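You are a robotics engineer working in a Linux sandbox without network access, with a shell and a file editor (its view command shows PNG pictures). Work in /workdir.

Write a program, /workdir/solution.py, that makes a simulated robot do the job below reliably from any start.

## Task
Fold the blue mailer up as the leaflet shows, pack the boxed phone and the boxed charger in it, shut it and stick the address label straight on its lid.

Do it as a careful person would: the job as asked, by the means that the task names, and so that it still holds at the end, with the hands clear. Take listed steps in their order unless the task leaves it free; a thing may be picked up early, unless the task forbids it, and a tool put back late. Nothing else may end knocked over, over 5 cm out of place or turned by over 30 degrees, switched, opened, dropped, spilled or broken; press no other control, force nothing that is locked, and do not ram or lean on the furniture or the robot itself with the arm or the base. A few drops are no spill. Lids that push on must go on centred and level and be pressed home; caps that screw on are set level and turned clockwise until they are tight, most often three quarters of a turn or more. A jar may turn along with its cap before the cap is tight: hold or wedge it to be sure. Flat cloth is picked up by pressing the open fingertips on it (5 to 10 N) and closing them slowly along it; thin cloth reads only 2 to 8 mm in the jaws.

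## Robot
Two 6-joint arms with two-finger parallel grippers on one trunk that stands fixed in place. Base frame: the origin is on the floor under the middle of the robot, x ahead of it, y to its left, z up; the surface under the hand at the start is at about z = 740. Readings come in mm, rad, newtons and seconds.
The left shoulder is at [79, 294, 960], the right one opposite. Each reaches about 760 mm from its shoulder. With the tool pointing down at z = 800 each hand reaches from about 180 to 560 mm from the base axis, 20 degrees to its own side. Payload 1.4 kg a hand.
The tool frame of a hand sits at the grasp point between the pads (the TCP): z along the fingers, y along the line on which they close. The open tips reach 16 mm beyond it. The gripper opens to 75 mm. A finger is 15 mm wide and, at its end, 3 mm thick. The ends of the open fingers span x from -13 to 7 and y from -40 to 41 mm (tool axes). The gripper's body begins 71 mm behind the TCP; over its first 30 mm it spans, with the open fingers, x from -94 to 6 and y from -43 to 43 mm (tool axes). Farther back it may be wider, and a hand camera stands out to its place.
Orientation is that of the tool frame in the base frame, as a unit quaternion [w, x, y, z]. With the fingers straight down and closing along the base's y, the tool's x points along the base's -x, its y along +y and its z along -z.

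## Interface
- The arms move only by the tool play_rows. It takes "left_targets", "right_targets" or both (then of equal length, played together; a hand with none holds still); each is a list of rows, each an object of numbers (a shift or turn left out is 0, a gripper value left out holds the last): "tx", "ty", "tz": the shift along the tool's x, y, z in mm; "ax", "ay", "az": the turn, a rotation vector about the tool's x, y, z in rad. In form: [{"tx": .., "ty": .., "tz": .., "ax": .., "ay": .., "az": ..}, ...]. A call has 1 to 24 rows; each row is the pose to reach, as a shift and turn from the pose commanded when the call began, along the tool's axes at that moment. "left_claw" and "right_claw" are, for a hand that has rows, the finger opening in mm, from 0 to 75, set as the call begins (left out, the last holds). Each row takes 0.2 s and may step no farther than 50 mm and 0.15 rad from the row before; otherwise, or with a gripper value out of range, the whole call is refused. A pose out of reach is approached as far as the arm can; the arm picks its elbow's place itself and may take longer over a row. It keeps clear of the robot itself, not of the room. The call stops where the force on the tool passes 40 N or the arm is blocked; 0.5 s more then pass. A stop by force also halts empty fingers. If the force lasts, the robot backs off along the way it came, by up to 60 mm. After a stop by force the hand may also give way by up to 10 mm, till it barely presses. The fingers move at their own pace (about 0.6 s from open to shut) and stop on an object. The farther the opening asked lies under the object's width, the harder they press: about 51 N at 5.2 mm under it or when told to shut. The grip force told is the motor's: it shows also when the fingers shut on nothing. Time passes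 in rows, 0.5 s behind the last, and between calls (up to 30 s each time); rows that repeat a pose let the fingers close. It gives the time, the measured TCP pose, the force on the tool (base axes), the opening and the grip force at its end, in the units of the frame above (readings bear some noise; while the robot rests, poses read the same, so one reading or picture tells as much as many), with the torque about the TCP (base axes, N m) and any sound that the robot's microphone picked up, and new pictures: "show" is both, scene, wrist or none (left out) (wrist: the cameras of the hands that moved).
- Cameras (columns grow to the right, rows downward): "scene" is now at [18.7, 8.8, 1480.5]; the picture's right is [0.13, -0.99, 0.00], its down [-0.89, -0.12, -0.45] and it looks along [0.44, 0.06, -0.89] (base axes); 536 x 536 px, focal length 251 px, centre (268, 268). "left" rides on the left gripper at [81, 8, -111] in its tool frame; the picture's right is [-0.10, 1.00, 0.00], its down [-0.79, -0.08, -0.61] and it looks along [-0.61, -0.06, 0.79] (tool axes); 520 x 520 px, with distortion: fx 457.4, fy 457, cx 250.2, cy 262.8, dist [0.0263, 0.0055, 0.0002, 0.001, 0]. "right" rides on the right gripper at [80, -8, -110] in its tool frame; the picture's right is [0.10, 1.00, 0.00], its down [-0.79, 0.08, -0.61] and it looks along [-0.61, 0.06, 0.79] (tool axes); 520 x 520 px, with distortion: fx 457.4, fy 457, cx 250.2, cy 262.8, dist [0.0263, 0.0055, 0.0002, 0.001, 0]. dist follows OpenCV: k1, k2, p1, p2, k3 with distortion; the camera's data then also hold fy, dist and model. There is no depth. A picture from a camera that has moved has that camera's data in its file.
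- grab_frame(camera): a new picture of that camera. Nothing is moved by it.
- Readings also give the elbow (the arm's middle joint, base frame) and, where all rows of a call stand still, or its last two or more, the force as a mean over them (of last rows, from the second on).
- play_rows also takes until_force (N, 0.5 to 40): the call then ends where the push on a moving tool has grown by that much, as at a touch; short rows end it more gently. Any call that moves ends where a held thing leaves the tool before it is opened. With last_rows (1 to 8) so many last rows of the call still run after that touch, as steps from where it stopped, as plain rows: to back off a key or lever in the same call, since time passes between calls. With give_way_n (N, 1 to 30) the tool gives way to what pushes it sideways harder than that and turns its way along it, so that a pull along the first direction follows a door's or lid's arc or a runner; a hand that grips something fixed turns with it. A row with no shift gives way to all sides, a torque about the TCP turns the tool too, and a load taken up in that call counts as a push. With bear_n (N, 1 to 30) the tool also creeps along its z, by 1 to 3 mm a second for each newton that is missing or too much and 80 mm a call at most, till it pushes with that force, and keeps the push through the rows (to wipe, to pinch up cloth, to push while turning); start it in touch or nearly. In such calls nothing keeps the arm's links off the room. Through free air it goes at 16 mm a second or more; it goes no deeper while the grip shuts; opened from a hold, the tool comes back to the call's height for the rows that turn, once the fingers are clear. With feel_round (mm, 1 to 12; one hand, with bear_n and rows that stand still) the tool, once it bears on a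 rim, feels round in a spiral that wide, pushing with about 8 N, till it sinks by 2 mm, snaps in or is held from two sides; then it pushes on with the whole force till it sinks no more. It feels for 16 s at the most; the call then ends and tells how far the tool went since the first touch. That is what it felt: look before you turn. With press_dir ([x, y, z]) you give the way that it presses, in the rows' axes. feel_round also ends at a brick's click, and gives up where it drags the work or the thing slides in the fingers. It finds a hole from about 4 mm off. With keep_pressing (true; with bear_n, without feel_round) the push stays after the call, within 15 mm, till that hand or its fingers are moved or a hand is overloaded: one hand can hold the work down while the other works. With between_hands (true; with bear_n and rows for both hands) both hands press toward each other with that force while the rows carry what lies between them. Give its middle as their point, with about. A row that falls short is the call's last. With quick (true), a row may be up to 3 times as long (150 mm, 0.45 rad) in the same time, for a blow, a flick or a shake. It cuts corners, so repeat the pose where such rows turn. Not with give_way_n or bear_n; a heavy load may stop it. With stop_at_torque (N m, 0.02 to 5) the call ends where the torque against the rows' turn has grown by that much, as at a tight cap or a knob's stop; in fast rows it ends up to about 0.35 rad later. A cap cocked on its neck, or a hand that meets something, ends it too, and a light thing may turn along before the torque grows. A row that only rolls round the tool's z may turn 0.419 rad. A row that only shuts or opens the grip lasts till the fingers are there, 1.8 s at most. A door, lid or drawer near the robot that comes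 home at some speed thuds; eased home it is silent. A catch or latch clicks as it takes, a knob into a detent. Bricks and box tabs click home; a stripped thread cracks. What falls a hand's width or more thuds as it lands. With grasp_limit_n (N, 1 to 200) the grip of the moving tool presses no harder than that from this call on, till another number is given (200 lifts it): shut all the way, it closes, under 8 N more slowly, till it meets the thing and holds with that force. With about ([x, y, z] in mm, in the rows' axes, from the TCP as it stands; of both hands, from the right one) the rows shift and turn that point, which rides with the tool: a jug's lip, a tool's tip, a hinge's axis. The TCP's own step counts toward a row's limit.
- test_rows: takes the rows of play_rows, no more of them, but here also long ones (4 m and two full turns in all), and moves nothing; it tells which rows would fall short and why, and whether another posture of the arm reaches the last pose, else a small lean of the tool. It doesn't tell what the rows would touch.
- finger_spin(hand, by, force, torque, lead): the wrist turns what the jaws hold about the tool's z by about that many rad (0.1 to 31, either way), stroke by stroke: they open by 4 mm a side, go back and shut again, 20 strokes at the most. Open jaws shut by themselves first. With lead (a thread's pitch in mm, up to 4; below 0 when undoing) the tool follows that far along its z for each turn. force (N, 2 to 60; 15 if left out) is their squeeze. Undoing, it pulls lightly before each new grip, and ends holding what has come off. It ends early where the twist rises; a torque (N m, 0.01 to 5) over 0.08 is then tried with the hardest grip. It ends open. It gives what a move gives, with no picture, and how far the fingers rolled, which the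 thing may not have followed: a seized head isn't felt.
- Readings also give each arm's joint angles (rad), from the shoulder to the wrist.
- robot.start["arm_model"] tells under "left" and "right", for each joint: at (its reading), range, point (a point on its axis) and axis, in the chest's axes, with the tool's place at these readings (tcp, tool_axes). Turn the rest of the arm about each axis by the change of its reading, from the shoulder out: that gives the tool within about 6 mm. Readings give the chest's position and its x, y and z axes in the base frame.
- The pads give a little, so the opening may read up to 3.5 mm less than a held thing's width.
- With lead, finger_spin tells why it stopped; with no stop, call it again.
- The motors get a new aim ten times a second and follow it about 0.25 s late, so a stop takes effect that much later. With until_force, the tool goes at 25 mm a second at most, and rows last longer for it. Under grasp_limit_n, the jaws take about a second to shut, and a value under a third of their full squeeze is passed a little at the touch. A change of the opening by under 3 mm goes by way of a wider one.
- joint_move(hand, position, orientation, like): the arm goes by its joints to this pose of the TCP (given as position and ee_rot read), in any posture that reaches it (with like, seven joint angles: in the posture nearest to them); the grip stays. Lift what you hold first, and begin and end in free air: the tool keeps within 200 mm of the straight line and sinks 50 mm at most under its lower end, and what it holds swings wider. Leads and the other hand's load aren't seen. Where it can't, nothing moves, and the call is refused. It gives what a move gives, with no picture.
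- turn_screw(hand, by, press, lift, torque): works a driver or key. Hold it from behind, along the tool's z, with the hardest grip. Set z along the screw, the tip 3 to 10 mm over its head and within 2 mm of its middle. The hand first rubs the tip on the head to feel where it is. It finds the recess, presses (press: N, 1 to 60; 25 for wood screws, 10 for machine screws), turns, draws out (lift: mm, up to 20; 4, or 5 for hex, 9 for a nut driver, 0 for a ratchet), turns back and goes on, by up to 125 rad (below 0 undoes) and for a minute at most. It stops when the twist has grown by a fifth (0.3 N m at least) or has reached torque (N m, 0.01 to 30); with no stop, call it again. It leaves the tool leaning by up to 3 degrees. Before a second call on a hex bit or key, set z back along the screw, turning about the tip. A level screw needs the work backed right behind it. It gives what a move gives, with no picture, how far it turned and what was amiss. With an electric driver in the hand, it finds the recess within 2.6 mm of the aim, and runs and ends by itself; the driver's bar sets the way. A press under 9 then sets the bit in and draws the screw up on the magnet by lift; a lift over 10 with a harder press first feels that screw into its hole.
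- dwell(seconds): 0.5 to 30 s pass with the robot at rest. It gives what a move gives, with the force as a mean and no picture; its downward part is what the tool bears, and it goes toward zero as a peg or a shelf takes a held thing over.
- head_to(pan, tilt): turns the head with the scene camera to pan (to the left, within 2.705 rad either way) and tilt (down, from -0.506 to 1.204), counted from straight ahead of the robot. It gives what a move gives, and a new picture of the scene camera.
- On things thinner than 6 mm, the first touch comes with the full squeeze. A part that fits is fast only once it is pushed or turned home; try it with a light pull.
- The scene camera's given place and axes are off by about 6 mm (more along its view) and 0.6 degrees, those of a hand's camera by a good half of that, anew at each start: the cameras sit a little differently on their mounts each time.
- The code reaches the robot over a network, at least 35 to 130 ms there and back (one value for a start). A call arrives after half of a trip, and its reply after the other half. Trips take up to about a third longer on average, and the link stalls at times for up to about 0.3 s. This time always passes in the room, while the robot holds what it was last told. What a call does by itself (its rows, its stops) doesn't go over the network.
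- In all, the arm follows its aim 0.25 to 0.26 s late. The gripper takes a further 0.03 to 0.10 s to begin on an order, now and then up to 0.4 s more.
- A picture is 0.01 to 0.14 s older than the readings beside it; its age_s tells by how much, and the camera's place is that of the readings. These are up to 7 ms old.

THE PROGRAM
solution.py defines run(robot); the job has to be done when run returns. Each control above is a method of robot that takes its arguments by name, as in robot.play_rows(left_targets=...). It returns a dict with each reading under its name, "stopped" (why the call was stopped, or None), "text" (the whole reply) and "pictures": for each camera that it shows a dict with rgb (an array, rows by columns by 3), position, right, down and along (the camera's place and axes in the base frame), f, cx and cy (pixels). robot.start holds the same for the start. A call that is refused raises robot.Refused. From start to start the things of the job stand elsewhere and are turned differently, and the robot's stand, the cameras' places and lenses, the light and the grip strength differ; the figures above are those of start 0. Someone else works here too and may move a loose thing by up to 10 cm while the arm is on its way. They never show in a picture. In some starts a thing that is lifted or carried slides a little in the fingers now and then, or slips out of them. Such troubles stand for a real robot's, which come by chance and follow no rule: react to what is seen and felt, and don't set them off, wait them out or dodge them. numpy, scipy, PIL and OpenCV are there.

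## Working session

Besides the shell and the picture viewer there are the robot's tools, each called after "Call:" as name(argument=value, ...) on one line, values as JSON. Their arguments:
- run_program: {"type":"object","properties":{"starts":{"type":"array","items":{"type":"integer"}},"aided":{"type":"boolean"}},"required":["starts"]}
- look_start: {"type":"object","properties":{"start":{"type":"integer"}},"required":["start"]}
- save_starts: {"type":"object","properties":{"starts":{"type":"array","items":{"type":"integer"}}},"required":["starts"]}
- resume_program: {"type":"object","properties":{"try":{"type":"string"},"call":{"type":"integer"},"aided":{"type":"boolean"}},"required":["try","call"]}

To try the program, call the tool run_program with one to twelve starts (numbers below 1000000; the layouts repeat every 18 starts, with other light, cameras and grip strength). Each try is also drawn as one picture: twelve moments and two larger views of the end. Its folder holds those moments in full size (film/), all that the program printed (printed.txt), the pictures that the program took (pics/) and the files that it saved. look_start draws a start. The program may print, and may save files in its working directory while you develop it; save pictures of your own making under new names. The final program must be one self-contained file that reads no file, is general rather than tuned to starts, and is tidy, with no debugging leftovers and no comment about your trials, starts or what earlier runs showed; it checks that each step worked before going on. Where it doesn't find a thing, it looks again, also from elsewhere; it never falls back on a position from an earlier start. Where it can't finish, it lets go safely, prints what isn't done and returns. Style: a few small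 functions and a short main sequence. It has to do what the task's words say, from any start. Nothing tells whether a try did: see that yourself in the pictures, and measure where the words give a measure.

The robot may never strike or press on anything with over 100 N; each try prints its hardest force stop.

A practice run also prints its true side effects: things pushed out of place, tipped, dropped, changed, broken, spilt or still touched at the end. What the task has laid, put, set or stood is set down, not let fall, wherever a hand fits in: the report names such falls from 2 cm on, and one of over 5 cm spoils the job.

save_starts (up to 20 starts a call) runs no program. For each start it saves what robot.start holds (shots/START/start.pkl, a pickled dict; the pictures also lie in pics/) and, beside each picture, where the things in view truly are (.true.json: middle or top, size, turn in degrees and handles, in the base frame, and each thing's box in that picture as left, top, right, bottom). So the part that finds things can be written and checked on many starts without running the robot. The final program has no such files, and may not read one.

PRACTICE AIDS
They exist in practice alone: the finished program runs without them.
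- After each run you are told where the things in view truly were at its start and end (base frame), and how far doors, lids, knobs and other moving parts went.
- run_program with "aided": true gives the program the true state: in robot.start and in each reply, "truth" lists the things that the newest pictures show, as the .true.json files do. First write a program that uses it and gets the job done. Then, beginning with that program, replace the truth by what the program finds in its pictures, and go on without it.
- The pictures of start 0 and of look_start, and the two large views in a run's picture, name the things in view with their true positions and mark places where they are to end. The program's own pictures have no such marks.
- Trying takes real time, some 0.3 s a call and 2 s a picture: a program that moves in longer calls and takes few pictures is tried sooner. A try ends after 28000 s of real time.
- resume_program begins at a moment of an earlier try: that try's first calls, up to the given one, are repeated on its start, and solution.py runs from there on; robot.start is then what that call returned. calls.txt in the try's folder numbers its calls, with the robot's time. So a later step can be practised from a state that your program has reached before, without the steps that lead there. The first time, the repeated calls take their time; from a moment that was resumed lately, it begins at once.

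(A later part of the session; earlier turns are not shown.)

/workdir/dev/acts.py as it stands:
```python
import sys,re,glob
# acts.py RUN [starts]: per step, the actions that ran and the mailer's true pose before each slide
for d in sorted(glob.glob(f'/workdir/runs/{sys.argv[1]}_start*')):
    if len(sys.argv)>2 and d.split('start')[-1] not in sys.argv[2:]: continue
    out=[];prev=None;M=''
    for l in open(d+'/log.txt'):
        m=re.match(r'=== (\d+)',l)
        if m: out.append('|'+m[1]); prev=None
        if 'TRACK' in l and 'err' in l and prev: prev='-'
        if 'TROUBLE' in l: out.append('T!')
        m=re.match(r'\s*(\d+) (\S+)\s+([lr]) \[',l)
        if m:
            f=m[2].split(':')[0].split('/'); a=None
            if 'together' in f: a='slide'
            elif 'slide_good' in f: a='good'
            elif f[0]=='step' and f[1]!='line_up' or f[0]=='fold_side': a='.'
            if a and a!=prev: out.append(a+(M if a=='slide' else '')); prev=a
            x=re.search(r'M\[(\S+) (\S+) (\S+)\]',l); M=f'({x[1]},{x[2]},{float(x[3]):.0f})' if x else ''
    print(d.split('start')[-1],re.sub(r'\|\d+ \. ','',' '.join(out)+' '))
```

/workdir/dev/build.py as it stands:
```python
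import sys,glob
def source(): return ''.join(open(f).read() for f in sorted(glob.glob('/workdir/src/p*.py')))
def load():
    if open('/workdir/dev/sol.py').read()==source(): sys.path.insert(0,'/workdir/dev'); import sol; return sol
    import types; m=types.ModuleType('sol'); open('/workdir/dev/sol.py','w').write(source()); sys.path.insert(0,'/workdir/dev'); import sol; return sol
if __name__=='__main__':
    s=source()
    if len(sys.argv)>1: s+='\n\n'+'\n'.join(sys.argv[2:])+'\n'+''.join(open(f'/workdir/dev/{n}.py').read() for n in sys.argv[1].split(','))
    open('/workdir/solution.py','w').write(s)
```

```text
truly, at the end (base frame, mm): blue mailer middle [377.0, 23.0, 741.0], turned -88.0 degrees; address label middle [382.0, 1.0, 805.0], turned -87.0 degrees; blue mailer left wall top middle [373.0, 113.0, 805.0], turned to 87.3 degrees (shut 90.0, open 0.0); blue mailer left front ear middle [340.0, 112.0, 774.0], turned to 89.4 degrees (shut 90.0, open 0.0); blue mailer left outer wall middle [373.0, 117.0, 773.0], turned to 89.6 degrees (shut 90.0, open 0.0); blue mailer left lid wing middle [375.0, 104.0, 779.0], turned to 91.8 degrees (shut 90.0, open 0.0); blue mailer left inner wall middle [373.0, 109.0, 774.0], turned to 92.0 degrees (shut 90.0, open 0.0); blue mailer right wall top middle [380.0, -67.0, 805.0], turned to 85.7 degrees (shut 90.0, open 0.0); blue mailer right front ear middle [348.0, -68.0, 774.0], turned to 89.4 degrees (shut 90.0, open 0.0); blue mailer right outer wall middle [380.0, -70.0, 773.0], turned to 89.6 degrees (shut 90.0, open 0.0); blue mailer right inner wall middle [380.0, -63.0, 774.0], turned to 93.6 degrees (shut 90.0, open 0.0); label feeder middle [510.0, 350.0, 777.0], turned -101.0 degrees; blue mailer right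 lid wing middle [381.0, -58.0, 779.0], turned to 91.7 degrees (shut 90.0, open 0.0); blue mailer lid middle [377.0, 23.0, 802.0], turned to 91.4 degrees (shut 90.0, open 0.0); blue mailer front wall middle [322.0, 21.0, 773.0], turned to 83.4 degrees (shut 90.0, open 0.0); blue mailer tuck flap middle [328.0, 21.0, 772.0], turned to 88.0 degrees (shut 90.0, open 0.0)
truly, parts that move: blue mailer right wall top turns from 90 (shut) to 0 (open) degrees: -0 at the start, -1.6 to 92.8 on the way, 85.7 at the end; blue mailer right inner wall turns from 90 (shut) to 0 (open) degrees: -0 at the start, -0.1 to 108.3 on the way, 93.6 at the end; blue mailer right outer wall turns from 90 (shut) to 0 (open) degrees: -0 at the start, -0.8 to 91.5 on the way, 89.6 at the end; blue mailer right front ear turns from 90 (shut) to 0 (open) degrees: -0 at the start, -26.4 to 172 on the way, 89.4 at the end; blue mailer right back ear turns from 90 (shut) to 0 (open) degrees: 0 at the start, -26.2 to 172 on the way, 89.5 at the end; blue mailer left front ear turns from 90 (shut) to 0 (open) degrees: -0 at the start, -26.4 to 172 on the way, 89.4 at the end; blue mailer front wall turns from 90 (shut) to 0 (open) degrees: 0 at the start, 0 to 149 on the way, 83.4 at the end; blue mailer left outer wall turns from 90 (shut) to 0 (open) degrees: -0 at the start, -0 to 91.6 on the way, 89.6 at the end
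END 767 M[377 23 2.2] rt=86 ri=94 ro=90 rfe=89 rbe=90 lfe=89 F=83 lo=90 lt=87 B=91 rw=92 Lid=91 li=92 lbe=90 lw=92 Tk=88

start 113: the program ran to its end; ended at 1436 s after 735 calls; force stops 3, the hardest at 40 N; side effects: none; picture: runs/100_start113/film.png
truly, at the start (base frame, mm): blue mailer middle [419.0, 102.0, 741.0], turned -121.0 degrees; boxed phone middle [368.0, -188.0, 749.0], turned 177.0 degrees; blue mailer inside top [423.0, 100.0, 743.0], turned -121.0 degrees; boxed charger middle [546.0, -204.0, 750.0], turned 47.0 degrees; address label middle [375.0, 544.0, 815.0], turned -94.0 degrees; blue mailer right inner wall middle [320.0, -65.0, 741.0], turned to -0.0 degrees (shut 90.0, open 0.0); blue mailer right wall top middle [338.0, -35.0, 741.0], turned to -0.0 degrees (shut 90.0, open 0.0); blue mailer front wall middle [348.0, 144.0, 741.0], turned to 0.0 degrees (shut 90.0, open 0.0); blue mailer right outer wall middle [355.0, -5.0, 741.0], turned to -0.0 degrees (shut 90.0, open 0.0); blue mailer right back ear middle [432.0, -36.0, 741.0], turned to 0.0 degrees (shut 90.0, open 0.0); blue mailer right front ear middle [292.0, 47.0, 741.0], turned to -0.0 degrees (shut 90.0, open 0.0); blue mailer left front ear middle [407.0, 240.0, 741.0], turned to -0.0 degrees (shut 90.0, open 0.0); blue mailer right lid wing middle [507.0, -72.0, 741.0], turned to 0.0 degrees (shut 90.0, open 0.0); blue mailer left outer wall middle [483.0, 210.0, 741.0], turned to -0.0 degrees (shut 90.0, open 0.0); blue mailer back wall middle [491.0, 60.0, 741.0], turned to -0.0 degrees (shut 90.0, open 0.0); blue mailer left wall top middle [501.0, 239.0, 741.0], turned to -0.0 degrees (shut 90.0, open 0.0)
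truly, at the end (base frame, mm): blue mailer middle [307.0, 64.0, 793.0], turned -92.0 degrees; boxed phone middle [310.0, -170.0, 749.0], turned 180.0 degrees; blue mailer inside top [309.0, 64.0, 789.0], turned -92.0 degrees; boxed charger middle [340.0, -322.0, 750.0], turned 47.0 degrees; address label middle [375.0, 544.0, 815.0], turned -94.0 degrees; blue mailer left outer wall middle [342.0, 156.0, 793.0], turned to 89.6 degrees (shut 90.0, open 0.0); blue mailer left wall top middle [373.0, 152.0, 793.0], turned to 87.2 degrees (shut 90.0, open 0.0); blue mailer front wall middle [339.0, 63.0, 844.0], turned to 91.2 degrees (shut 90.0, open 0.0); blue mailer left lid wing middle [423.0, 165.0, 743.0], turned to 3.2 degrees (shut 90.0, open 0.0); blue mailer right outer wall middle [336.0, -31.0, 793.0], turned to 89.6 degrees (shut 90.0, open 0.0); blue mailer right inner wall middle [337.0, -24.0, 793.0], turned to 90.6 degrees (shut 90.0, open 0.0); blue mailer right wall top middle [368.0, -28.0, 793.0], turned to 88.8 degrees (shut 90.0, open 0.0); blue mailer back wall middle [339.0, 63.0, 742.0], turned to 90.2 degrees (shut 90.0, open 0.0); label feeder middle [418.0, 542.0, 777.0], turned -94.0 degrees; blue mailer lid middle [420.0, 60.0, 742.0], turned to 0.3 degrees (shut 90.0, open 0.0); blue mailer right lid wing middle [417.0, -45.0, 744.0], turned to 4.8 degrees (shut 90.0, open 0.0)
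truly, parts that move: blue mailer right inner wall turns from 90 (shut) to 0 (open) degrees: -0 at the start, -0.4 to 109.5 on the way, 90.6 at the end; blue mailer right wall top turns from 90 (shut) to 0 (open) degrees: -0 at the start, -0.4 to 90 on the way, 88.8 at the end; blue mailer front wall turns from 90 (shut) to 0 (open) degrees: 0 at the start, 0 to 148.3 on the way, 91.2 at the end; blue mailer right outer wall turns from 90 (shut) to 0 (open) degrees: -0 at the start, -0.8 to 91.9 on the way, 89.6 at the end; blue mailer right back ear turns from 90 (shut) to 0 (open) degrees: 0 at the start, -27.2 to 172 on the way, 89.5 at the end; blue mailer right front ear turns from 90 (shut) to 0 (open) degrees: -0 at the start, -24.5 to 172 on the way, 89.4 at the end; blue mailer left front ear turns from 90 (shut) to 0 (open) degrees: -0 at the start, -24.5 to 172 on the way, 89.5 at the end; blue mailer right lid wing turns from 90 (shut) to 0 (open) degrees: 0 at the start, 0 to 22.7 on the way, 4.8 at the end
pack the phone FAILED Trouble('it does not work') 735 M[307 64 -1.5] t90 ri=91 rt=89 F=91 ro=90 rbe=90 rfe=89 lfe=90 rw=5 lo=90 B=90 lt=87 li=92 lbe=89 lw=3

start 117: the program ran to its end; ended at 1568 s after 853 calls; force stops 2, the hardest at 40 N; side effects: none; picture: runs/100_start117/film.png
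truly, at the start (base frame, mm): blue mailer middle [317.0, 37.0, 741.0], turned -120.0 degrees; boxed phone middle [257.0, -281.0, 749.0], turned -20.0 degrees; blue mailer inside top [320.0, 35.0, 743.0], turned -120.0 degrees; boxed charger middle [465.0, -353.0, 750.0], turned 142.0 degrees; address label middle [405.0, 331.0, 815.0], turned -70.0 degrees; blue mailer front wall middle [245.0, 79.0, 741.0], turned to 0.0 degrees (shut 90.0, open 0.0); blue mailer right front ear middle [189.0, -19.0, 741.0], turned to -0.0 degrees (shut 90.0, open 0.0); blue mailer left front ear middle [303.0, 176.0, 741.0], turned to -0.0 degrees (shut 90.0, open 0.0); blue mailer right back ear middle [330.0, -101.0, 741.0], turned to 0.0 degrees (shut 90.0, open 0.0); blue mailer right wall top middle [236.0, -101.0, 741.0], turned to -0.0 degrees (shut 90.0, open 0.0); blue mailer right inner wall middle [219.0, -130.0, 741.0], turned to -0.0 degrees (shut 90.0, open 0.0); blue mailer right outer wall middle [254.0, -71.0, 741.0], turned to -0.0 degrees (shut 90.0, open 0.0); blue mailer left outer wall middle [379.0, 145.0, 741.0], turned to -0.0 degrees (shut 90.0, open 0.0); blue mailer back wall middle [388.0, -5.0, 741.0], turned to -0.0 degrees (shut 90.0, open 0.0); blue mailer right lid wing middle [406.0, -136.0, 741.0], turned to 0.0 degrees (shut 90.0, open 0.0); blue mailer left wall top middle [397.0, 175.0, 741.0], turned to -0.0 degrees (shut 90.0, open 0.0)
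truly, at the end (base frame, mm): blue mailer middle [375.0, 16.0, 741.0], turned -92.0 degrees; address label middle [376.0, -6.0, 805.0], turned -93.0 degrees; blue mailer left wall top middle [379.0, 106.0, 805.0], turned to 90.0 degrees (shut 90.0, open 0.0); label feeder middle [446.0, 346.0, 777.0], turned -70.0 degrees; blue mailer left front ear middle [347.0, 107.0, 774.0], turned to 89.4 degrees (shut 90.0, open 0.0); blue mailer left outer wall middle [379.0, 109.0, 773.0], turned to 89.6 degrees (shut 90.0, open 0.0); blue mailer right wall top middle [372.0, -74.0, 805.0], turned to 84.7 degrees (shut 90.0, open 0.0); blue mailer left lid wing middle [380.0, 98.0, 779.0], turned to 89.1 degrees (shut 90.0, open 0.0); blue mailer left inner wall middle [379.0, 102.0, 774.0], turned to 89.3 degrees (shut 90.0, open 0.0); blue mailer right front ear middle [340.0, -73.0, 774.0], turned to 89.4 degrees (shut 90.0, open 0.0); blue mailer right outer wall middle [372.0, -78.0, 773.0], turned to 89.6 degrees (shut 90.0, open 0.0); blue mailer right lid wing middle [374.0, -67.0, 779.0], turned to 89.1 degrees (shut 90.0, open 0.0); blue mailer right inner wall middle [372.0, -71.0, 774.0], turned to 94.6 degrees (shut 90.0, open 0.0); blue mailer lid middle [376.0, 16.0, 802.0], turned to 91.4 degrees (shut 90.0, open 0.0); blue mailer front wall middle [321.0, 18.0, 773.0], turned to 83.6 degrees (shut 90.0, open 0.0); blue mailer tuck flap middle [327.0, 18.0, 772.0], turned to 88.0 degrees (shut 90.0, open 0.0)
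truly, parts that move: blue mailer front wall turns from 90 (shut) to 0 (open) degrees: 0 at the start, 0 to 148.6 on the way, 83.6 at the end; blue mailer right front ear turns from 90 (shut) to 0 (open) degrees: -0 at the start, -25.6 to 172 on the way, 89.4 at the end; blue mailer left front ear turns from 90 (shut) to 0 (open) degrees: -0 at the start, -25.6 to 172 on the way, 89.4 at the end; blue mailer right back ear turns from 90 (shut) to 0 (open) degrees: 0 at the start, -26.7 to 172 on the way, 89.5 at the end; blue mailer right wall top turns from 90 (shut) to 0 (open) degrees: -0 at the start, -1.2 to 89.8 on the way, 84.7 at the end; blue mailer right inner wall turns from 90 (shut) to 0 (open) degrees: -0 at the start, -0.1 to 109.6 on the way, 94.6 at the end; blue mailer right outer wall turns from 90 (shut) to 0 (open) degrees: -0 at the start, -0.7 to 91.9 on the way, 89.6 at the end; blue mailer left outer wall turns from 90 (shut) to 0 (open) degrees: -0 at the start, -0 to 91.8 on the way, 89.6 at the end
END 853 M[375 16 -2.2] F=84 rfe=89 lfe=89 rbe=90 rt=85 ri=95 ro=90 lo=90 B=91 rw=89 lt=90 Lid=91 Tk=88 lbe=90 li=89 lw=89

start 119: the program ran to its end; ended at 1428 s after 769 calls; force stops 1, the hardest at 40 N; side effects: none; picture: runs/100_start119/film.png
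truly, at the start (base frame, mm): blue mailer middle [371.0, 120.0, 741.0], turned -117.0 degrees; boxed phone middle [282.0, -300.0, 749.0], turned 60.0 degrees; blue mailer inside top [374.0, 118.0, 743.0], turned -117.0 degrees; boxed charger middle [437.0, -247.0, 750.0], turned 45.0 degrees; address label middle [394.0, 444.0, 815.0], turned -105.0 degrees; blue mailer right inner wall middle [282.0, -52.0, 741.0], turned to -0.0 degrees (shut 90.0, open 0.0); blue mailer right wall top middle [297.0, -22.0, 741.0], turned to -0.0 degrees (shut 90.0, open 0.0); blue mailer right outer wall middle [313.0, 9.0, 741.0], turned to -0.0 degrees (shut 90.0, open 0.0); blue mailer right back ear middle [391.0, -18.0, 741.0], turned to 0.0 degrees (shut 90.0, open 0.0); blue mailer front wall middle [297.0, 158.0, 741.0], turned to 0.0 degrees (shut 90.0, open 0.0); blue mailer right lid wing middle [468.0, -49.0, 741.0], turned to 0.0 degrees (shut 90.0, open 0.0); blue mailer right front ear middle [247.0, 57.0, 741.0], turned to -0.0 degrees (shut 90.0, open 0.0); blue mailer left front ear middle [350.0, 257.0, 741.0], turned to -0.0 degrees (shut 90.0, open 0.0); blue mailer left outer wall middle [428.0, 231.0, 741.0], turned to -0.0 degrees (shut 90.0, open 0.0); blue mailer back wall middle [445.0, 82.0, 741.0], turned to -0.0 degrees (shut 90.0, open 0.0); blue mailer left wall top middle [444.0, 262.0, 741.0], turned to -0.0 degrees (shut 90.0, open 0.0)
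truly, at the end (base frame, mm): blue mailer middle [367.0, 39.0, 741.0], turned -111.0 degrees; address label middle [362.0, 20.0, 805.0], turned -111.0 degrees; blue mailer left wall top middle [399.0, 124.0, 805.0], turned to 82.4 degrees (shut 90.0, open 0.0); blue mailer left front ear middle [369.0, 135.0, 774.0], turned to 89.4 degrees (shut 90.0, open 0.0); label feeder middle [435.0, 432.0, 777.0], turned -105.0 degrees; blue mailer left lid wing middle [398.0, 116.0, 779.0], turned to 89.1 degrees (shut 90.0, open 0.0); blue mailer left outer wall middle [400.0, 127.0, 773.0], turned to 89.6 degrees (shut 90.0, open 0.0); blue mailer left inner wall middle [398.0, 120.0, 775.0], turned to 96.9 degrees (shut 90.0, open 0.0); blue mailer right wall top middle [335.0, -45.0, 805.0], turned to 86.3 degrees (shut 90.0, open 0.0); blue mailer front wall middle [315.0, 59.0, 772.0], turned to 82.9 degrees (shut 90.0, open 0.0); blue mailer tuck flap middle [321.0, 57.0, 772.0], turned to 88.0 degrees (shut 90.0, open 0.0); blue mailer lid middle [367.0, 39.0, 802.0], turned to 91.4 degrees (shut 90.0, open 0.0); blue mailer right outer wall middle [334.0, -48.0, 773.0], turned to 89.6 degrees (shut 90.0, open 0.0); blue mailer right front ear middle [304.0, -33.0, 774.0], turned to 89.8 degrees (shut 90.0, open 0.0); blue mailer right inner wall middle [336.0, -41.0, 774.0], turned to 93.0 degrees (shut 90.0, open 0.0); blue mailer back wall middle [415.0, 21.0, 773.0], turned to 91.2 degrees (shut 90.0, open 0.0)
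truly, parts that move: blue mailer right inner wall turns from 90 (shut) to 0 (open) degrees: -0 at the start, -0.2 to 108.8 on the way, 93 at the end; blue mailer right wall top turns from 90 (shut) to 0 (open) degrees: -0 at the start, -0.3 to 88.3 on the way, 86.3 at the end; blue mailer right outer wall turns from 90 (shut) to 0 (open) degrees: -0 at the start, -0.7 to 92.1 on the way, 89.6 at the end; blue mailer right back ear turns from 90 (shut) to 0 (open) degrees: 0 at the start, -26.5 to 172 on the way, 89.5 at the end; blue mailer front wall turns from 90 (shut) to 0 (open) degrees: 0 at the start, 0 to 146.7 on the way, 82.9 at the end; blue mailer right lid wing turns from 90 (shut) to 0 (open) degrees: 0 at the start, 0 to 172 on the way, 89.1 at the end; blue mailer right front ear turns from 90 (shut) to 0 (open) degrees: -0 at the start, -21.5 to 172 on the way, 89.8 at the end; blue mailer left front ear turns from 90 (shut) to 0 (open) degrees: -0 at the start, -21.5 to 172 on the way, 89.4 at the end
END 769 M[367 39 -20.9] ri=93 rt=86 ro=90 rbe=90 F=83 rw=89 rfe=90 lfe=89 lo=90 B=91 lt=82 Lid=91 Tk=88 li=97 lbe=90 lw=89

start 120: the program ran to its end; ended at 1376 s after 747 calls; force stops 0; side effects: none; picture: runs/100_start120/film.png
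truly, at the start (base frame, mm): blue mailer middle [390.0, 119.0, 741.0], turned -62.0 degrees; boxed phone middle [291.0, -231.0, 749.0], turned 127.0 degrees; blue mailer inside top [393.0, 121.0, 743.0], turned -62.0 degrees; boxed charger middle [499.0, -257.0, 750.0], turned -146.0 degrees; address label middle [327.0, 424.0, 815.0], turned -105.0 degrees; blue mailer left front ear middle [265.0, 179.0, 741.0], turned to -0.0 degrees (shut 90.0, open 0.0); blue mailer front wall middle [317.0, 80.0, 741.0], turned to 0.0 degrees (shut 90.0, open 0.0); blue mailer left outer wall middle [330.0, 229.0, 741.0], turned to -0.0 degrees (shut 90.0, open 0.0); blue mailer left wall top middle [314.0, 260.0, 741.0], turned to -0.0 degrees (shut 90.0, open 0.0); blue mailer right front ear middle [371.0, -19.0, 741.0], turned to -0.0 degrees (shut 90.0, open 0.0); blue mailer left inner wall middle [298.0, 289.0, 741.0], turned to -0.0 degrees (shut 90.0, open 0.0); blue mailer left back ear middle [408.0, 257.0, 741.0], turned to 0.0 degrees (shut 90.0, open 0.0); blue mailer back wall middle [463.0, 158.0, 741.0], turned to -0.0 degrees (shut 90.0, open 0.0); blue mailer right wall top middle [466.0, -22.0, 741.0], turned to -0.0 degrees (shut 90.0, open 0.0); blue mailer right inner wall middle [482.0, -52.0, 741.0], turned to -0.0 degrees (shut 90.0, open 0.0); blue mailer right outer wall middle [449.0, 9.0, 741.0], turned to -0.0 degrees (shut 90.0, open 0.0)
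truly, at the end (base frame, mm): blue mailer middle [376.0, 20.0, 741.0], turned -110.0 degrees; address label middle [369.0, 3.0, 805.0], turned -110.0 degrees; label feeder middle [368.0, 413.0, 777.0], turned -105.0 degrees; blue mailer right wall top middle [346.0, -65.0, 805.0], turned to 89.2 degrees (shut 90.0, open 0.0); blue mailer left wall top middle [407.0, 104.0, 805.0], turned to 86.0 degrees (shut 90.0, open 0.0); blue mailer left front ear middle [376.0, 115.0, 774.0], turned to 89.4 degrees (shut 90.0, open 0.0); blue mailer right outer wall middle [344.0, -68.0, 773.0], turned to 89.6 degrees (shut 90.0, open 0.0); blue mailer right front ear middle [315.0, -54.0, 774.0], turned to 89.4 degrees (shut 90.0, open 0.0); blue mailer right lid wing middle [350.0, -58.0, 779.0], turned to 89.1 degrees (shut 90.0, open 0.0); blue mailer right inner wall middle [347.0, -62.0, 774.0], turned to 90.1 degrees (shut 90.0, open 0.0); blue mailer left outer wall middle [408.0, 108.0, 773.0], turned to 89.6 degrees (shut 90.0, open 0.0); blue mailer left lid wing middle [405.0, 97.0, 779.0], turned to 89.1 degrees (shut 90.0, open 0.0); blue mailer left inner wall middle [405.0, 101.0, 774.0], turned to 93.3 degrees (shut 90.0, open 0.0); blue mailer front wall middle [324.0, 38.0, 773.0], turned to 83.4 degrees (shut 90.0, open 0.0); blue mailer tuck flap middle [330.0, 36.0, 772.0], turned to 88.0 degrees (shut 90.0, open 0.0); blue mailer lid middle [376.0, 19.0, 802.0], turned to 91.4 degrees (shut 90.0, open 0.0)
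truly, parts that move: blue mailer left front ear turns from 90 (shut) to 0 (open) degrees: -0 at the start, -24.1 to 172 on the way, 89.4 at the end; blue mailer front wall turns from 90 (shut) to 0 (open) degrees: 0 at the start, 0 to 148.2 on the way, 83.4 at the end; blue mailer left outer wall turns from 90 (shut) to 0 (open) degrees: -0 at the start, -0 to 92 on the way, 89.6 at the end; blue mailer left wall top turns from 90 (shut) to 0 (open) degrees: -0 at the start, -0.7 to 90.6 on the way, 86 at the end; blue mailer right front ear turns from 90 (shut) to 0 (open) degrees: -0 at the start, -24.1 to 172 on the way, 89.4 at the end; blue mailer left inner wall turns from 90 (shut) to 0 (open) degrees: -0 at the start, -0.1 to 107 on the way, 93.3 at the end; blue mailer left back ear turns from 90 (shut) to 0 (open) degrees: 0 at the start, -27.5 to 172 on the way, 90.1 at the end; blue mailer back wall turns from 90 (shut) to 0 (open) degrees: -0 at the start, -0.9 to 148.7 on the way, 91.2 at the end
END 747 M[376 20 -19.8] lfe=89 F=83 lo=90 lt=86 rfe=89 li=93 lbe=90 B=91 rt=89 ri=90 ro=90 rbe=90 lw=89 Lid=91 Tk=88 rw=89

start 122: the program ran to its end; ended at 1355 s after 746 calls; force stops 0; side effects: none; picture: runs/100_start122/film.png
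truly, at the start (base frame, mm): blue mailer middle [403.0, 11.0, 741.0], turned -111.0 degrees; boxed phone middle [408.0, -277.0, 749.0], turned -83.0 degrees; blue mailer inside top [407.0, 10.0, 743.0], turned -111.0 degrees; boxed charger middle [563.0, -248.0, 750.0], turned -2.0 degrees; address label middle [356.0, 364.0, 815.0], turned -72.0 degrees; blue mailer right wall top middle [345.0, -138.0, 741.0], turned to -0.0 degrees (shut 90.0, open 0.0); blue mailer right inner wall middle [333.0, -170.0, 741.0], turned to -0.0 degrees (shut 90.0, open 0.0); blue mailer right outer wall middle [358.0, -105.0, 741.0], turned to -0.0 degrees (shut 90.0, open 0.0); blue mailer right front ear middle [286.0, -64.0, 741.0], turned to -0.0 degrees (shut 90.0, open 0.0); blue mailer right back ear middle [438.0, -123.0, 741.0], turned to 0.0 degrees (shut 90.0, open 0.0); blue mailer front wall middle [326.0, 41.0, 741.0], turned to 0.0 degrees (shut 90.0, open 0.0); blue mailer left front ear middle [368.0, 146.0, 741.0], turned to -0.0 degrees (shut 90.0, open 0.0); blue mailer right lid wing middle [518.0, -147.0, 741.0], turned to 0.0 degrees (shut 90.0, open 0.0); blue mailer back wall middle [481.0, -19.0, 741.0], turned to -0.0 degrees (shut 90.0, open 0.0); blue mailer left outer wall middle [448.0, 128.0, 741.0], turned to -0.0 degrees (shut 90.0, open 0.0); blue mailer left wall top middle [461.0, 160.0, 741.0], turned to -0.0 degrees (shut 90.0, open 0.0)
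truly, at the end (base frame, mm): blue mailer middle [365.0, 3.0, 741.0], turned -91.0 degrees; address label middle [372.0, -21.0, 805.0], turned -91.0 degrees; label feeder middle [397.0, 378.0, 777.0], turned -72.0 degrees; blue mailer left wall top middle [367.0, 94.0, 804.0], turned to 90.5 degrees (shut 90.0, open 0.0); blue mailer right wall top middle [363.0, -87.0, 805.0], turned to 83.7 degrees (shut 90.0, open 0.0); blue mailer left front ear middle [335.0, 94.0, 774.0], turned to 89.4 degrees (shut 90.0, open 0.0); blue mailer right front ear middle [331.0, -86.0, 774.0], turned to 89.4 degrees (shut 90.0, open 0.0); blue mailer left outer wall middle [367.0, 97.0, 773.0], turned to 89.6 degrees (shut 90.0, open 0.0); blue mailer right outer wall middle [363.0, -90.0, 773.0], turned to 89.6 degrees (shut 90.0, open 0.0); blue mailer left lid wing middle [368.0, 86.0, 779.0], turned to 89.0 degrees (shut 90.0, open 0.0); blue mailer right lid wing middle [365.0, -79.0, 779.0], turned to 89.1 degrees (shut 90.0, open 0.0); blue mailer right inner wall middle [363.0, -83.0, 775.0], turned to 95.6 degrees (shut 90.0, open 0.0); blue mailer left inner wall middle [367.0, 90.0, 774.0], turned to 88.8 degrees (shut 90.0, open 0.0); blue mailer lid middle [365.0, 3.0, 802.0], turned to 91.4 degrees (shut 90.0, open 0.0); blue mailer front wall middle [310.0, 5.0, 773.0], turned to 83.7 degrees (shut 90.0, open 0.0); blue mailer tuck flap middle [316.0, 5.0, 772.0], turned to 88.0 degrees (shut 90.0, open 0.0)
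truly, parts that move: blue mailer right wall top turns from 90 (shut) to 0 (open) degrees: -0 at the start, -1.2 to 89.4 on the way, 83.7 at the end; blue mailer right inner wall turns from 90 (shut) to 0 (open) degrees: -0 at the start, -0 to 108.5 on the way, 95.6 at the end; blue mailer right outer wall turns from 90 (shut) to 0 (open) degrees: -0 at the start, -0.7 to 92 on the way, 89.6 at the end; blue mailer right front ear turns from 90 (shut) to 0 (open) degrees: -0 at the start, -22.4 to 172 on the way, 89.4 at the end; blue mailer right back ear turns from 90 (shut) to 0 (open) degrees: 0 at the start, -27.1 to 172 on the way, 89.5 at the end; blue mailer front wall turns from 90 (shut) to 0 (open) degrees: 0 at the start, 0 to 147.4 on the way, 83.7 at the end; blue mailer left front ear turns from 90 (shut) to 0 (open) degrees: -0 at the start, -22.4 to 172 on the way, 89.4 at the end; blue mailer right lid wing turns from 90 (shut) to 0 (open) degrees: 0 at the start, 0 to 172 on the way, 89.1 at the end
END 746 M[365 3 -1.3] rt=84 ri=96 ro=90 rfe=89 rbe=90 F=84 lfe=89 rw=89 B=91 lo=90 lt=90 Lid=91 li=89 lbe=90 lw=89 Tk=88

start 123: the program ran to its end; ended at 1639 s after 869 calls; force stops 0; side effects: none; picture: runs/100_start123/film.png
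truly, at the start (base frame, mm): blue mailer middle [295.0, 89.0, 741.0], turned -53.0 degrees; boxed phone middle [254.0, -272.0, 749.0], turned 104.0 degrees; blue mailer inside top [299.0, 92.0, 743.0], turned -53.0 degrees; boxed charger middle [449.0, -210.0, 750.0], turned -104.0 degrees; address label middle [293.0, 396.0, 815.0], turned -57.0 degrees; blue mailer left back ear middle [293.0, 228.0, 741.0], turned to 0.0 degrees (shut 90.0, open 0.0); blue mailer back wall middle [362.0, 139.0, 741.0], turned to -0.0 degrees (shut 90.0, open 0.0); blue mailer left lid wing middle [364.0, 272.0, 741.0], turned to 0.0 degrees (shut 90.0, open 0.0); blue mailer lid middle [427.0, 188.0, 741.0], turned to -0.0 degrees (shut 90.0, open 0.0); blue mailer right front ear middle [298.0, -50.0, 741.0], turned to -0.0 degrees (shut 90.0, open 0.0); blue mailer left outer wall middle [220.0, 189.0, 741.0], turned to -0.0 degrees (shut 90.0, open 0.0); blue mailer tuck flap middle [489.0, 234.0, 741.0], turned to -0.0 degrees (shut 90.0, open 0.0); blue mailer right outer wall middle [370.0, -11.0, 741.0], turned to -0.0 degrees (shut 90.0, open 0.0); blue mailer front wall middle [229.0, 40.0, 741.0], turned to 0.0 degrees (shut 90.0, open 0.0); blue mailer right wall top middle [391.0, -39.0, 741.0], turned to -0.0 degrees (shut 90.0, open 0.0); blue mailer left inner wall middle [179.0, 244.0, 741.0], turned to -0.0 degrees (shut 90.0, open 0.0)
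truly, at the end (base frame, mm): blue mailer middle [362.0, 61.0, 741.0], turned -86.0 degrees; address label middle [362.0, 43.0, 804.0], turned -86.0 degrees; blue mailer left wall top middle [356.0, 151.0, 805.0], turned to 86.2 degrees (shut 90.0, open 0.0); label feeder middle [329.0, 419.0, 777.0], turned -57.0 degrees; blue mailer left front ear middle [324.0, 149.0, 774.0], turned to 89.4 degrees (shut 90.0, open 0.0); blue mailer left outer wall middle [356.0, 154.0, 773.0], turned to 89.6 degrees (shut 90.0, open 0.0); blue mailer left lid wing middle [358.0, 143.0, 779.0], turned to 89.1 degrees (shut 90.0, open 0.0); blue mailer left inner wall middle [357.0, 147.0, 774.0], turned to 93.1 degrees (shut 90.0, open 0.0); blue mailer lid middle [363.0, 61.0, 802.0], turned to 91.4 degrees (shut 90.0, open 0.0); blue mailer front wall middle [307.0, 57.0, 772.0], turned to 83.3 degrees (shut 90.0, open 0.0); blue mailer tuck flap middle [313.0, 58.0, 772.0], turned to 88.0 degrees (shut 90.0, open 0.0); blue mailer right wall top middle [368.0, -29.0, 805.0], turned to 86.0 degrees (shut 90.0, open 0.0); blue mailer right front ear middle [336.0, -31.0, 774.0], turned to 89.4 degrees (shut 90.0, open 0.0); blue mailer back wall middle [413.0, 64.0, 773.0], turned to 91.2 degrees (shut 90.0, open 0.0); blue mailer right outer wall middle [369.0, -32.0, 773.0], turned to 89.6 degrees (shut 90.0, open 0.0); blue mailer right inner wall middle [368.0, -25.0, 774.0], turned to 93.3 degrees (shut 90.0, open 0.0)
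truly, parts that move: blue mailer left back ear turns from 90 (shut) to 0 (open) degrees: 0 at the start, -28.4 to 172 on the way, 90 at the end; blue mailer back wall turns from 90 (shut) to 0 (open) degrees: -0 at the start, -0.4 to 149 on the way, 91.2 at the end; blue mailer left lid wing turns from 90 (shut) to 0 (open) degrees: 0 at the start, 0 to 172 on the way, 89.1 at the end; blue mailer lid turns from 90 (shut) to 0 (open) degrees: -0 at the start, -10.3 to 91.5 on the way, 91.4 at the end; blue mailer right front ear turns from 90 (shut) to 0 (open) degrees: -0 at the start, -26.3 to 172 on the way, 89.4 at the end; blue mailer left outer wall turns from 90 (shut) to 0 (open) degrees: -0 at the start, -0 to 91.6 on the way, 89.6 at the end; blue mailer tuck flap turns from 90 (shut) to 0 (open) degrees: -0 at the start, -3 to 116 on the way, 88 at the end; blue mailer right outer wall turns from 90 (shut) to 0 (open) degrees: -0 at the start, -0.7 to 91.7 on the way, 89.6 at the end
END 869 M[362 61 4.0] lbe=90 B=91 lw=89 Lid=91 rfe=89 lo=90 Tk=88 ro=90 F=83 rt=86 li=93 ri=93 rbe=90 rw=89 lt=86 lfe=89

start 125: the program ran to its end; ended at 1361 s after 728 calls; force stops 0; side effects: none; picture: runs/100_start125/film.png
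truly, at the start (base frame, mm): blue mailer middle [362.0, 111.0, 741.0], turned -106.0 degrees; boxed phone middle [363.0, -242.0, 749.0], turned -59.0 degrees; blue mailer inside top [366.0, 110.0, 743.0], turned -106.0 degrees; boxed charger middle [548.0, -146.0, 750.0], turned 154.0 degrees; address label middle [393.0, 434.0, 815.0], turned -82.0 degrees; blue mailer right inner wall middle [308.0, -75.0, 741.0], turned to -0.0 degrees (shut 90.0, open 0.0); blue mailer right wall top middle [317.0, -43.0, 741.0], turned to -0.0 degrees (shut 90.0, open 0.0); blue mailer right outer wall middle [327.0, -9.0, 741.0], turned to -0.0 degrees (shut 90.0, open 0.0); blue mailer right back ear middle [409.0, -20.0, 741.0], turned to 0.0 degrees (shut 90.0, open 0.0); blue mailer right front ear middle [252.0, 26.0, 741.0], turned to -0.0 degrees (shut 90.0, open 0.0); blue mailer front wall middle [283.0, 134.0, 741.0], turned to 0.0 degrees (shut 90.0, open 0.0); blue mailer left front ear middle [316.0, 242.0, 741.0], turned to -0.0 degrees (shut 90.0, open 0.0); blue mailer right lid wing middle [490.0, -36.0, 741.0], turned to 0.0 degrees (shut 90.0, open 0.0); blue mailer left outer wall middle [398.0, 231.0, 741.0], turned to -0.0 degrees (shut 90.0, open 0.0); blue mailer left wall top middle [408.0, 264.0, 741.0], turned to -0.0 degrees (shut 90.0, open 0.0); blue mailer back wall middle [442.0, 87.0, 741.0], turned to -0.0 degrees (shut 90.0, open 0.0)
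truly, at the end (base frame, mm): blue mailer middle [385.0, 26.0, 741.0], turned -92.0 degrees; address label middle [388.0, 5.0, 804.0], turned -93.0 degrees; blue mailer left wall top middle [389.0, 116.0, 804.0], turned to 92.4 degrees (shut 90.0, open 0.0); blue mailer left front ear middle [357.0, 117.0, 774.0], turned to 89.4 degrees (shut 90.0, open 0.0); blue mailer left outer wall middle [389.0, 120.0, 773.0], turned to 89.6 degrees (shut 90.0, open 0.0); blue mailer left lid wing middle [390.0, 108.0, 779.0], turned to 89.0 degrees (shut 90.0, open 0.0); blue mailer left inner wall middle [389.0, 112.0, 774.0], turned to 87.0 degrees (shut 90.0, open 0.0); label feeder middle [435.0, 440.0, 777.0], turned -82.0 degrees; blue mailer right wall top middle [382.0, -64.0, 805.0], turned to 88.4 degrees (shut 90.0, open 0.0); blue mailer right front ear middle [350.0, -63.0, 774.0], turned to 89.4 degrees (shut 90.0, open 0.0); blue mailer right outer wall middle [382.0, -67.0, 773.0], turned to 89.6 degrees (shut 90.0, open 0.0); blue mailer right lid wing middle [383.0, -56.0, 779.0], turned to 89.1 degrees (shut 90.0, open 0.0); blue mailer right inner wall middle [382.0, -60.0, 774.0], turned to 91.0 degrees (shut 90.0, open 0.0); blue mailer lid middle [385.0, 26.0, 802.0], turned to 91.4 degrees (shut 90.0, open 0.0); blue mailer front wall middle [331.0, 28.0, 773.0], turned to 84.4 degrees (shut 90.0, open 0.0); blue mailer tuck flap middle [336.0, 28.0, 772.0], turned to 88.0 degrees (shut 90.0, open 0.0)
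truly, parts that move: blue mailer right inner wall turns from 90 (shut) to 0 (open) degrees: -0 at the start, -0 to 109.1 on the way, 91 at the end; blue mailer right wall top turns from 90 (shut) to 0 (open) degrees: -0 at the start, -0.5 to 91.2 on the way, 88.4 at the end; blue mailer right outer wall turns from 90 (shut) to 0 (open) degrees: -0 at the start, -0.7 to 91.7 on the way, 89.6 at the end; blue mailer right back ear turns from 90 (shut) to 0 (open) degrees: 0 at the start, -29.1 to 171.7 on the way, 89.5 at the end; blue mailer right front ear turns from 90 (shut) to 0 (open) degrees: -0 at the start, -24.1 to 172 on the way, 89.4 at the end; blue mailer front wall turns from 90 (shut) to 0 (open) degrees: 0 at the start, 0 to 148.2 on the way, 84.4 at the end; blue mailer left front ear turns from 90 (shut) to 0 (open) degrees: -0 at the start, -24.1 to 172 on the way, 89.4 at the end; blue mailer right lid wing turns from 90 (shut) to 0 (open) degrees: 0 at the start, 0 to 172 on the way, 89.1 at the end
END 728 M[385 26 -2.2] ri=91 rt=88 ro=90 rbe=90 rfe=89 F=84 lfe=89 rw=89 lo=90 lt=92 B=91 Lid=91 Tk=88 lbe=90 li=87 lw=89

start 137: the program ran to its end; ended at 1479 s after 812 calls; force stops 1, the hardest at 40 N; side effects: none; picture: runs/100_start137/film.png
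truly, at the start (base frame, mm): blue mailer middle [371.0, 120.0, 741.0], turned -117.0 degrees; boxed phone middle [282.0, -300.0, 749.0], turned 60.0 degrees; blue mailer inside top [374.0, 118.0, 743.0], turned -117.0 degrees; boxed charger middle [437.0, -247.0, 750.0], turned 45.0 degrees; address label middle [394.0, 444.0, 815.0], turned -105.0 degrees; blue mailer right inner wall middle [282.0, -52.0, 741.0], turned to -0.0 degrees (shut 90.0, open 0.0); blue mailer right wall top middle [297.0, -22.0, 741.0], turned to -0.0 degrees (shut 90.0, open 0.0); blue mailer right outer wall middle [313.0, 9.0, 741.0], turned to -0.0 degrees (shut 90.0, open 0.0); blue mailer right back ear middle [391.0, -18.0, 741.0], turned to 0.0 degrees (shut 90.0, open 0.0); blue mailer right lid wing middle [468.0, -49.0, 741.0], turned to 0.0 degrees (shut 90.0, open 0.0); blue mailer right front ear middle [247.0, 57.0, 741.0], turned to -0.0 degrees (shut 90.0, open 0.0); blue mailer front wall middle [297.0, 158.0, 741.0], turned to 0.0 degrees (shut 90.0, open 0.0); blue mailer back wall middle [445.0, 82.0, 741.0], turned to -0.0 degrees (shut 90.0, open 0.0); blue mailer left front ear middle [350.0, 257.0, 741.0], turned to -0.0 degrees (shut 90.0, open 0.0); blue mailer left outer wall middle [428.0, 231.0, 741.0], turned to -0.0 degrees (shut 90.0, open 0.0); blue mailer lid middle [517.0, 44.0, 741.0], turned to -0.0 degrees (shut 90.0, open 0.0)
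truly, at the end (base frame, mm): blue mailer middle [369.0, 40.0, 741.0], turned -111.0 degrees; address label middle [363.0, 21.0, 805.0], turned -110.0 degrees; blue mailer left wall top middle [401.0, 124.0, 805.0], turned to 85.2 degrees (shut 90.0, open 0.0); blue mailer left front ear middle [370.0, 135.0, 774.0], turned to 89.5 degrees (shut 90.0, open 0.0); label feeder middle [435.0, 432.0, 777.0], turned -105.0 degrees; blue mailer left lid wing middle [399.0, 116.0, 779.0], turned to 89.1 degrees (shut 90.0, open 0.0); blue mailer left outer wall middle [402.0, 127.0, 773.0], turned to 89.6 degrees (shut 90.0, open 0.0); blue mailer left inner wall middle [399.0, 120.0, 774.0], turned to 94.1 degrees (shut 90.0, open 0.0); blue mailer right wall top middle [337.0, -45.0, 805.0], turned to 85.3 degrees (shut 90.0, open 0.0); blue mailer front wall middle [317.0, 59.0, 772.0], turned to 82.9 degrees (shut 90.0, open 0.0); blue mailer tuck flap middle [323.0, 57.0, 772.0], turned to 88.0 degrees (shut 90.0, open 0.0); blue mailer lid middle [369.0, 39.0, 802.0], turned to 91.4 degrees (shut 90.0, open 0.0); blue mailer right outer wall middle [336.0, -48.0, 773.0], turned to 89.6 degrees (shut 90.0, open 0.0); blue mailer right front ear middle [307.0, -33.0, 774.0], turned to 89.5 degrees (shut 90.0, open 0.0); blue mailer right inner wall middle [339.0, -41.0, 774.0], turned to 94.0 degrees (shut 90.0, open 0.0); blue mailer back wall middle [417.0, 22.0, 773.0], turned to 91.2 degrees (shut 90.0, open 0.0)
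truly, parts that move: blue mailer right inner wall turns from 90 (shut) to 0 (open) degrees: -0 at the start, -0.3 to 109.3 on the way, 94 at the end; blue mailer right wall top turns from 90 (shut) to 0 (open) degrees: -0 at the start, -0.6 to 89 on the way, 85.3 at the end; blue mailer right outer wall turns from 90 (shut) to 0 (open) degrees: -0 at the start, -0.7 to 92 on the way, 89.6 at the end; blue mailer right back ear turns from 90 (shut) to 0 (open) degrees: 0 at the start, -26.1 to 171.9 on the way, 89.5 at the end; blue mailer right lid wing turns from 90 (shut) to 0 (open) degrees: 0 at the start, 0 to 172 on the way, 89.1 at the end; blue mailer right front ear turns from 90 (shut) to 0 (open) degrees: -0 at the start, -22.9 to 172 on the way, 89.5 at the end; blue mailer front wall turns from 90 (shut) to 0 (open) degrees: 0 at the start, 0 to 147.7 on the way, 82.9 at the end; blue mailer back wall turns from 90 (shut) to 0 (open) degrees: -0 at the start, -0.3 to 148 on the way, 91.2 at the end
END 812 M[369 40 -20.7] ri=94 rt=85 ro=90 rbe=90 rw=89 rfe=90 F=83 B=91 lfe=90 lo=90 Lid=91 Tk=88 lbe=90 lt=85 li=94 lw=89

start 141: the program ran to its end; ended at 580 s after 344 calls; force stops 1, the hardest at 40 N; side effects: none; picture: runs/100_start141/film.png
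truly, at the start (base frame, mm): blue mailer middle [295.0, 89.0, 741.0], turned -53.0 degrees; boxed phone middle [254.0, -272.0, 749.0], turned 104.0 degrees; blue mailer inside top [299.0, 92.0, 743.0], turned -53.0 degrees; boxed charger middle [449.0, -210.0, 750.0], turned -104.0 degrees; address label middle [293.0, 396.0, 815.0], turned -57.0 degrees; blue mailer right front ear middle [298.0, -50.0, 741.0], turned to -0.0 degrees (shut 90.0, open 0.0); blue mailer right wall top middle [391.0, -39.0, 741.0], turned to -0.0 degrees (shut 90.0, open 0.0); blue mailer right inner wall middle [412.0, -66.0, 741.0], turned to -0.0 degrees (shut 90.0, open 0.0); blue mailer right outer wall middle [370.0, -11.0, 741.0], turned to -0.0 degrees (shut 90.0, open 0.0); blue mailer left back ear middle [293.0, 228.0, 741.0], turned to 0.0 degrees (shut 90.0, open 0.0); blue mailer left lid wing middle [364.0, 272.0, 741.0], turned to 0.0 degrees (shut 90.0, open 0.0); blue mailer front wall middle [229.0, 40.0, 741.0], turned to 0.0 degrees (shut 90.0, open 0.0); blue mailer back wall middle [362.0, 139.0, 741.0], turned to -0.0 degrees (shut 90.0, open 0.0); blue mailer lid middle [427.0, 188.0, 741.0], turned to -0.0 degrees (shut 90.0, open 0.0); blue mailer left outer wall middle [220.0, 189.0, 741.0], turned to -0.0 degrees (shut 90.0, open 0.0); blue mailer right back ear middle [428.0, 48.0, 741.0], turned to 0.0 degrees (shut 90.0, open 0.0)
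truly, at the end (base frame, mm): blue mailer middle [314.0, 39.0, 742.0], turned -89.0 degrees; boxed phone middle [285.0, -301.0, 749.0], turned 104.0 degrees; blue mailer inside top [318.0, 39.0, 743.0], turned -89.0 degrees; boxed charger middle [414.0, -255.0, 750.0], turned -100.0 degrees; address label middle [312.0, -144.0, 744.0], turned 151.0 degrees; blue mailer right inner wall middle [317.0, -155.0, 742.0], turned to 0.0 degrees (shut 90.0, open 0.0); blue mailer right wall top middle [317.0, -121.0, 742.0], turned to 0.0 degrees (shut 90.0, open 0.0); blue mailer left inner wall middle [310.0, 233.0, 742.0], turned to -0.0 degrees (shut 90.0, open 0.0); blue mailer left wall top middle [311.0, 199.0, 742.0], turned to 0.0 degrees (shut 90.0, open 0.0); blue mailer right outer wall middle [316.0, -86.0, 742.0], turned to -0.0 degrees (shut 90.0, open 0.0); blue mailer left outer wall middle [312.0, 164.0, 742.0], turned to 0.0 degrees (shut 90.0, open 0.0); blue mailer right front ear middle [237.0, -75.0, 753.0], turned to 0.0 degrees (shut 90.0, open 0.0); blue mailer left back ear middle [393.0, 153.0, 742.0], turned to 0.0 degrees (shut 90.0, open 0.0); blue mailer right back ear middle [397.0, -72.0, 742.0], turned to 0.3 degrees (shut 90.0, open 0.0); blue mailer left front ear middle [233.0, 150.0, 753.0], turned to 0.0 degrees (shut 90.0, open 0.0); label feeder middle [329.0, 419.0, 777.0], turned -57.0 degrees
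truly, parts that move: blue mailer right front ear turns from 90 (shut) to 0 (open) degrees: -0 at the start, -0 to -0 on the way, 0 at the end; blue mailer right wall top turns from 90 (shut) to 0 (open) degrees: -0 at the start, -0 to 0.1 on the way, 0 at the end; blue mailer right inner wall turns from 90 (shut) to 0 (open) degrees: -0 at the start, -0 to -0 on the way, 0 at the end; blue mailer right outer wall turns from 90 (shut) to 0 (open) degrees: -0 at the start, -0 to 0.7 on the way, -0 at the end; blue mailer left back ear turns from 90 (shut) to 0 (open) degrees: 0 at the start, 0 to 0 on the way, 0 at the end; blue mailer left lid wing turns from 90 (shut) to 0 (open) degrees: 0 at the start, 0 to 0 on the way, 0 at the end; blue mailer front wall turns from 90 (shut) to 0 (open) degrees: 0 at the start, 0 to 57.1 on the way, 22.9 at the end; blue mailer back wall turns from 90 (shut) to 0 (open) degrees: -0 at the start, -0.1 to -0 on the way, -0 at the end
raise the back wall FAILED Trouble('it does not work') 344 M[314 39 1.0] F=23
```

```bash
cd /workdir; cp -r src /tmp/src_100; mkdir -p keep; python3 dev/build.py; cp solution.py keep/plain_100.py; python3 dev/acts.py 100; grep -H 'TROUBLE\|REFUSED' runs/100_start*/log.txt | cut -c10-200 | head -50
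```

```text
108 . . . |11 good . |17 |18 
110 |0 good good slide(428,134,17) slide(432,44,16) . . . . |17 |18 
111 |0 good slide(367,50,-6) . . . . |10 slide(373,-14,-1) . . |17 |18 
113 |0 good good slide(419,102,-31) good slide(341,65,0) . . . |3 . . good T! slide(433,58,-3) . T! . T! T! 
117 |0 good good slide(317,37,-30) slide(335,-18,-1) . . . . . |10 slide(349,2,-3) slide(380,29,9) . . |17 |18 
119 |0 good slide(371,120,-27) slide(338,36,-11) . . . . |17 |18 slide(373,36,-2) 
120 |0 good slide(390,119,28) . . . . |17 |18 slide(382,17,0) 
122 |0 good good slide(403,11,-21) . . . . |17 |18 
123 |0 good slide(295,89,37) slide(323,39,22) . slide(304,38,18) . |1 good slide(314,38,17) . |2 slide(323,33,-3) . . |10 slide(345,46,1) . . |17 |18 
125 |0 good good slide(362,111,-16) . slide(359,45,-1) . |3 . . |17 |18 
137 |0 good slide(371,120,-27) slide(350,32,-6) slide(397,37,6) . slide(361,39,-3) . . . |17 |18 slide(371,38,-1) 
141 |0 good slide(295,89,37) slide(323,38,22) . slide(304,38,18) . |1 good good good slide(317,37,19) T! . T! T! . T! T! . T! . T! 
start113/log.txt:   TROUBLE the mailer has moved
start113/log.txt:   TROUBLE an arm could not reach
start113/log.txt:   TROUBLE stopped in row 1 (right hand): the arm was blocked; the commanded pose is now the measured one
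start113/log.txt:   TROUBLE it does not work
start141/log.txt:   TROUBLE an arm could not reach
start141/log.txt:   REFUSED 298 joint_move it found no way there; nothing moved
start141/log.txt:   TROUBLE it found no way there; nothing moved
start141/log.txt:   TROUBLE an arm could not reach
start141/log.txt:   REFUSED 312 joint_move it found no way there; nothing moved
start141/log.txt:   TROUBLE it found no way there; nothing moved
start141/log.txt:   TROUBLE an arm could not reach
start141/log.txt:   TROUBLE an arm could not reach
start141/log.txt:   TROUBLE it does not work
```

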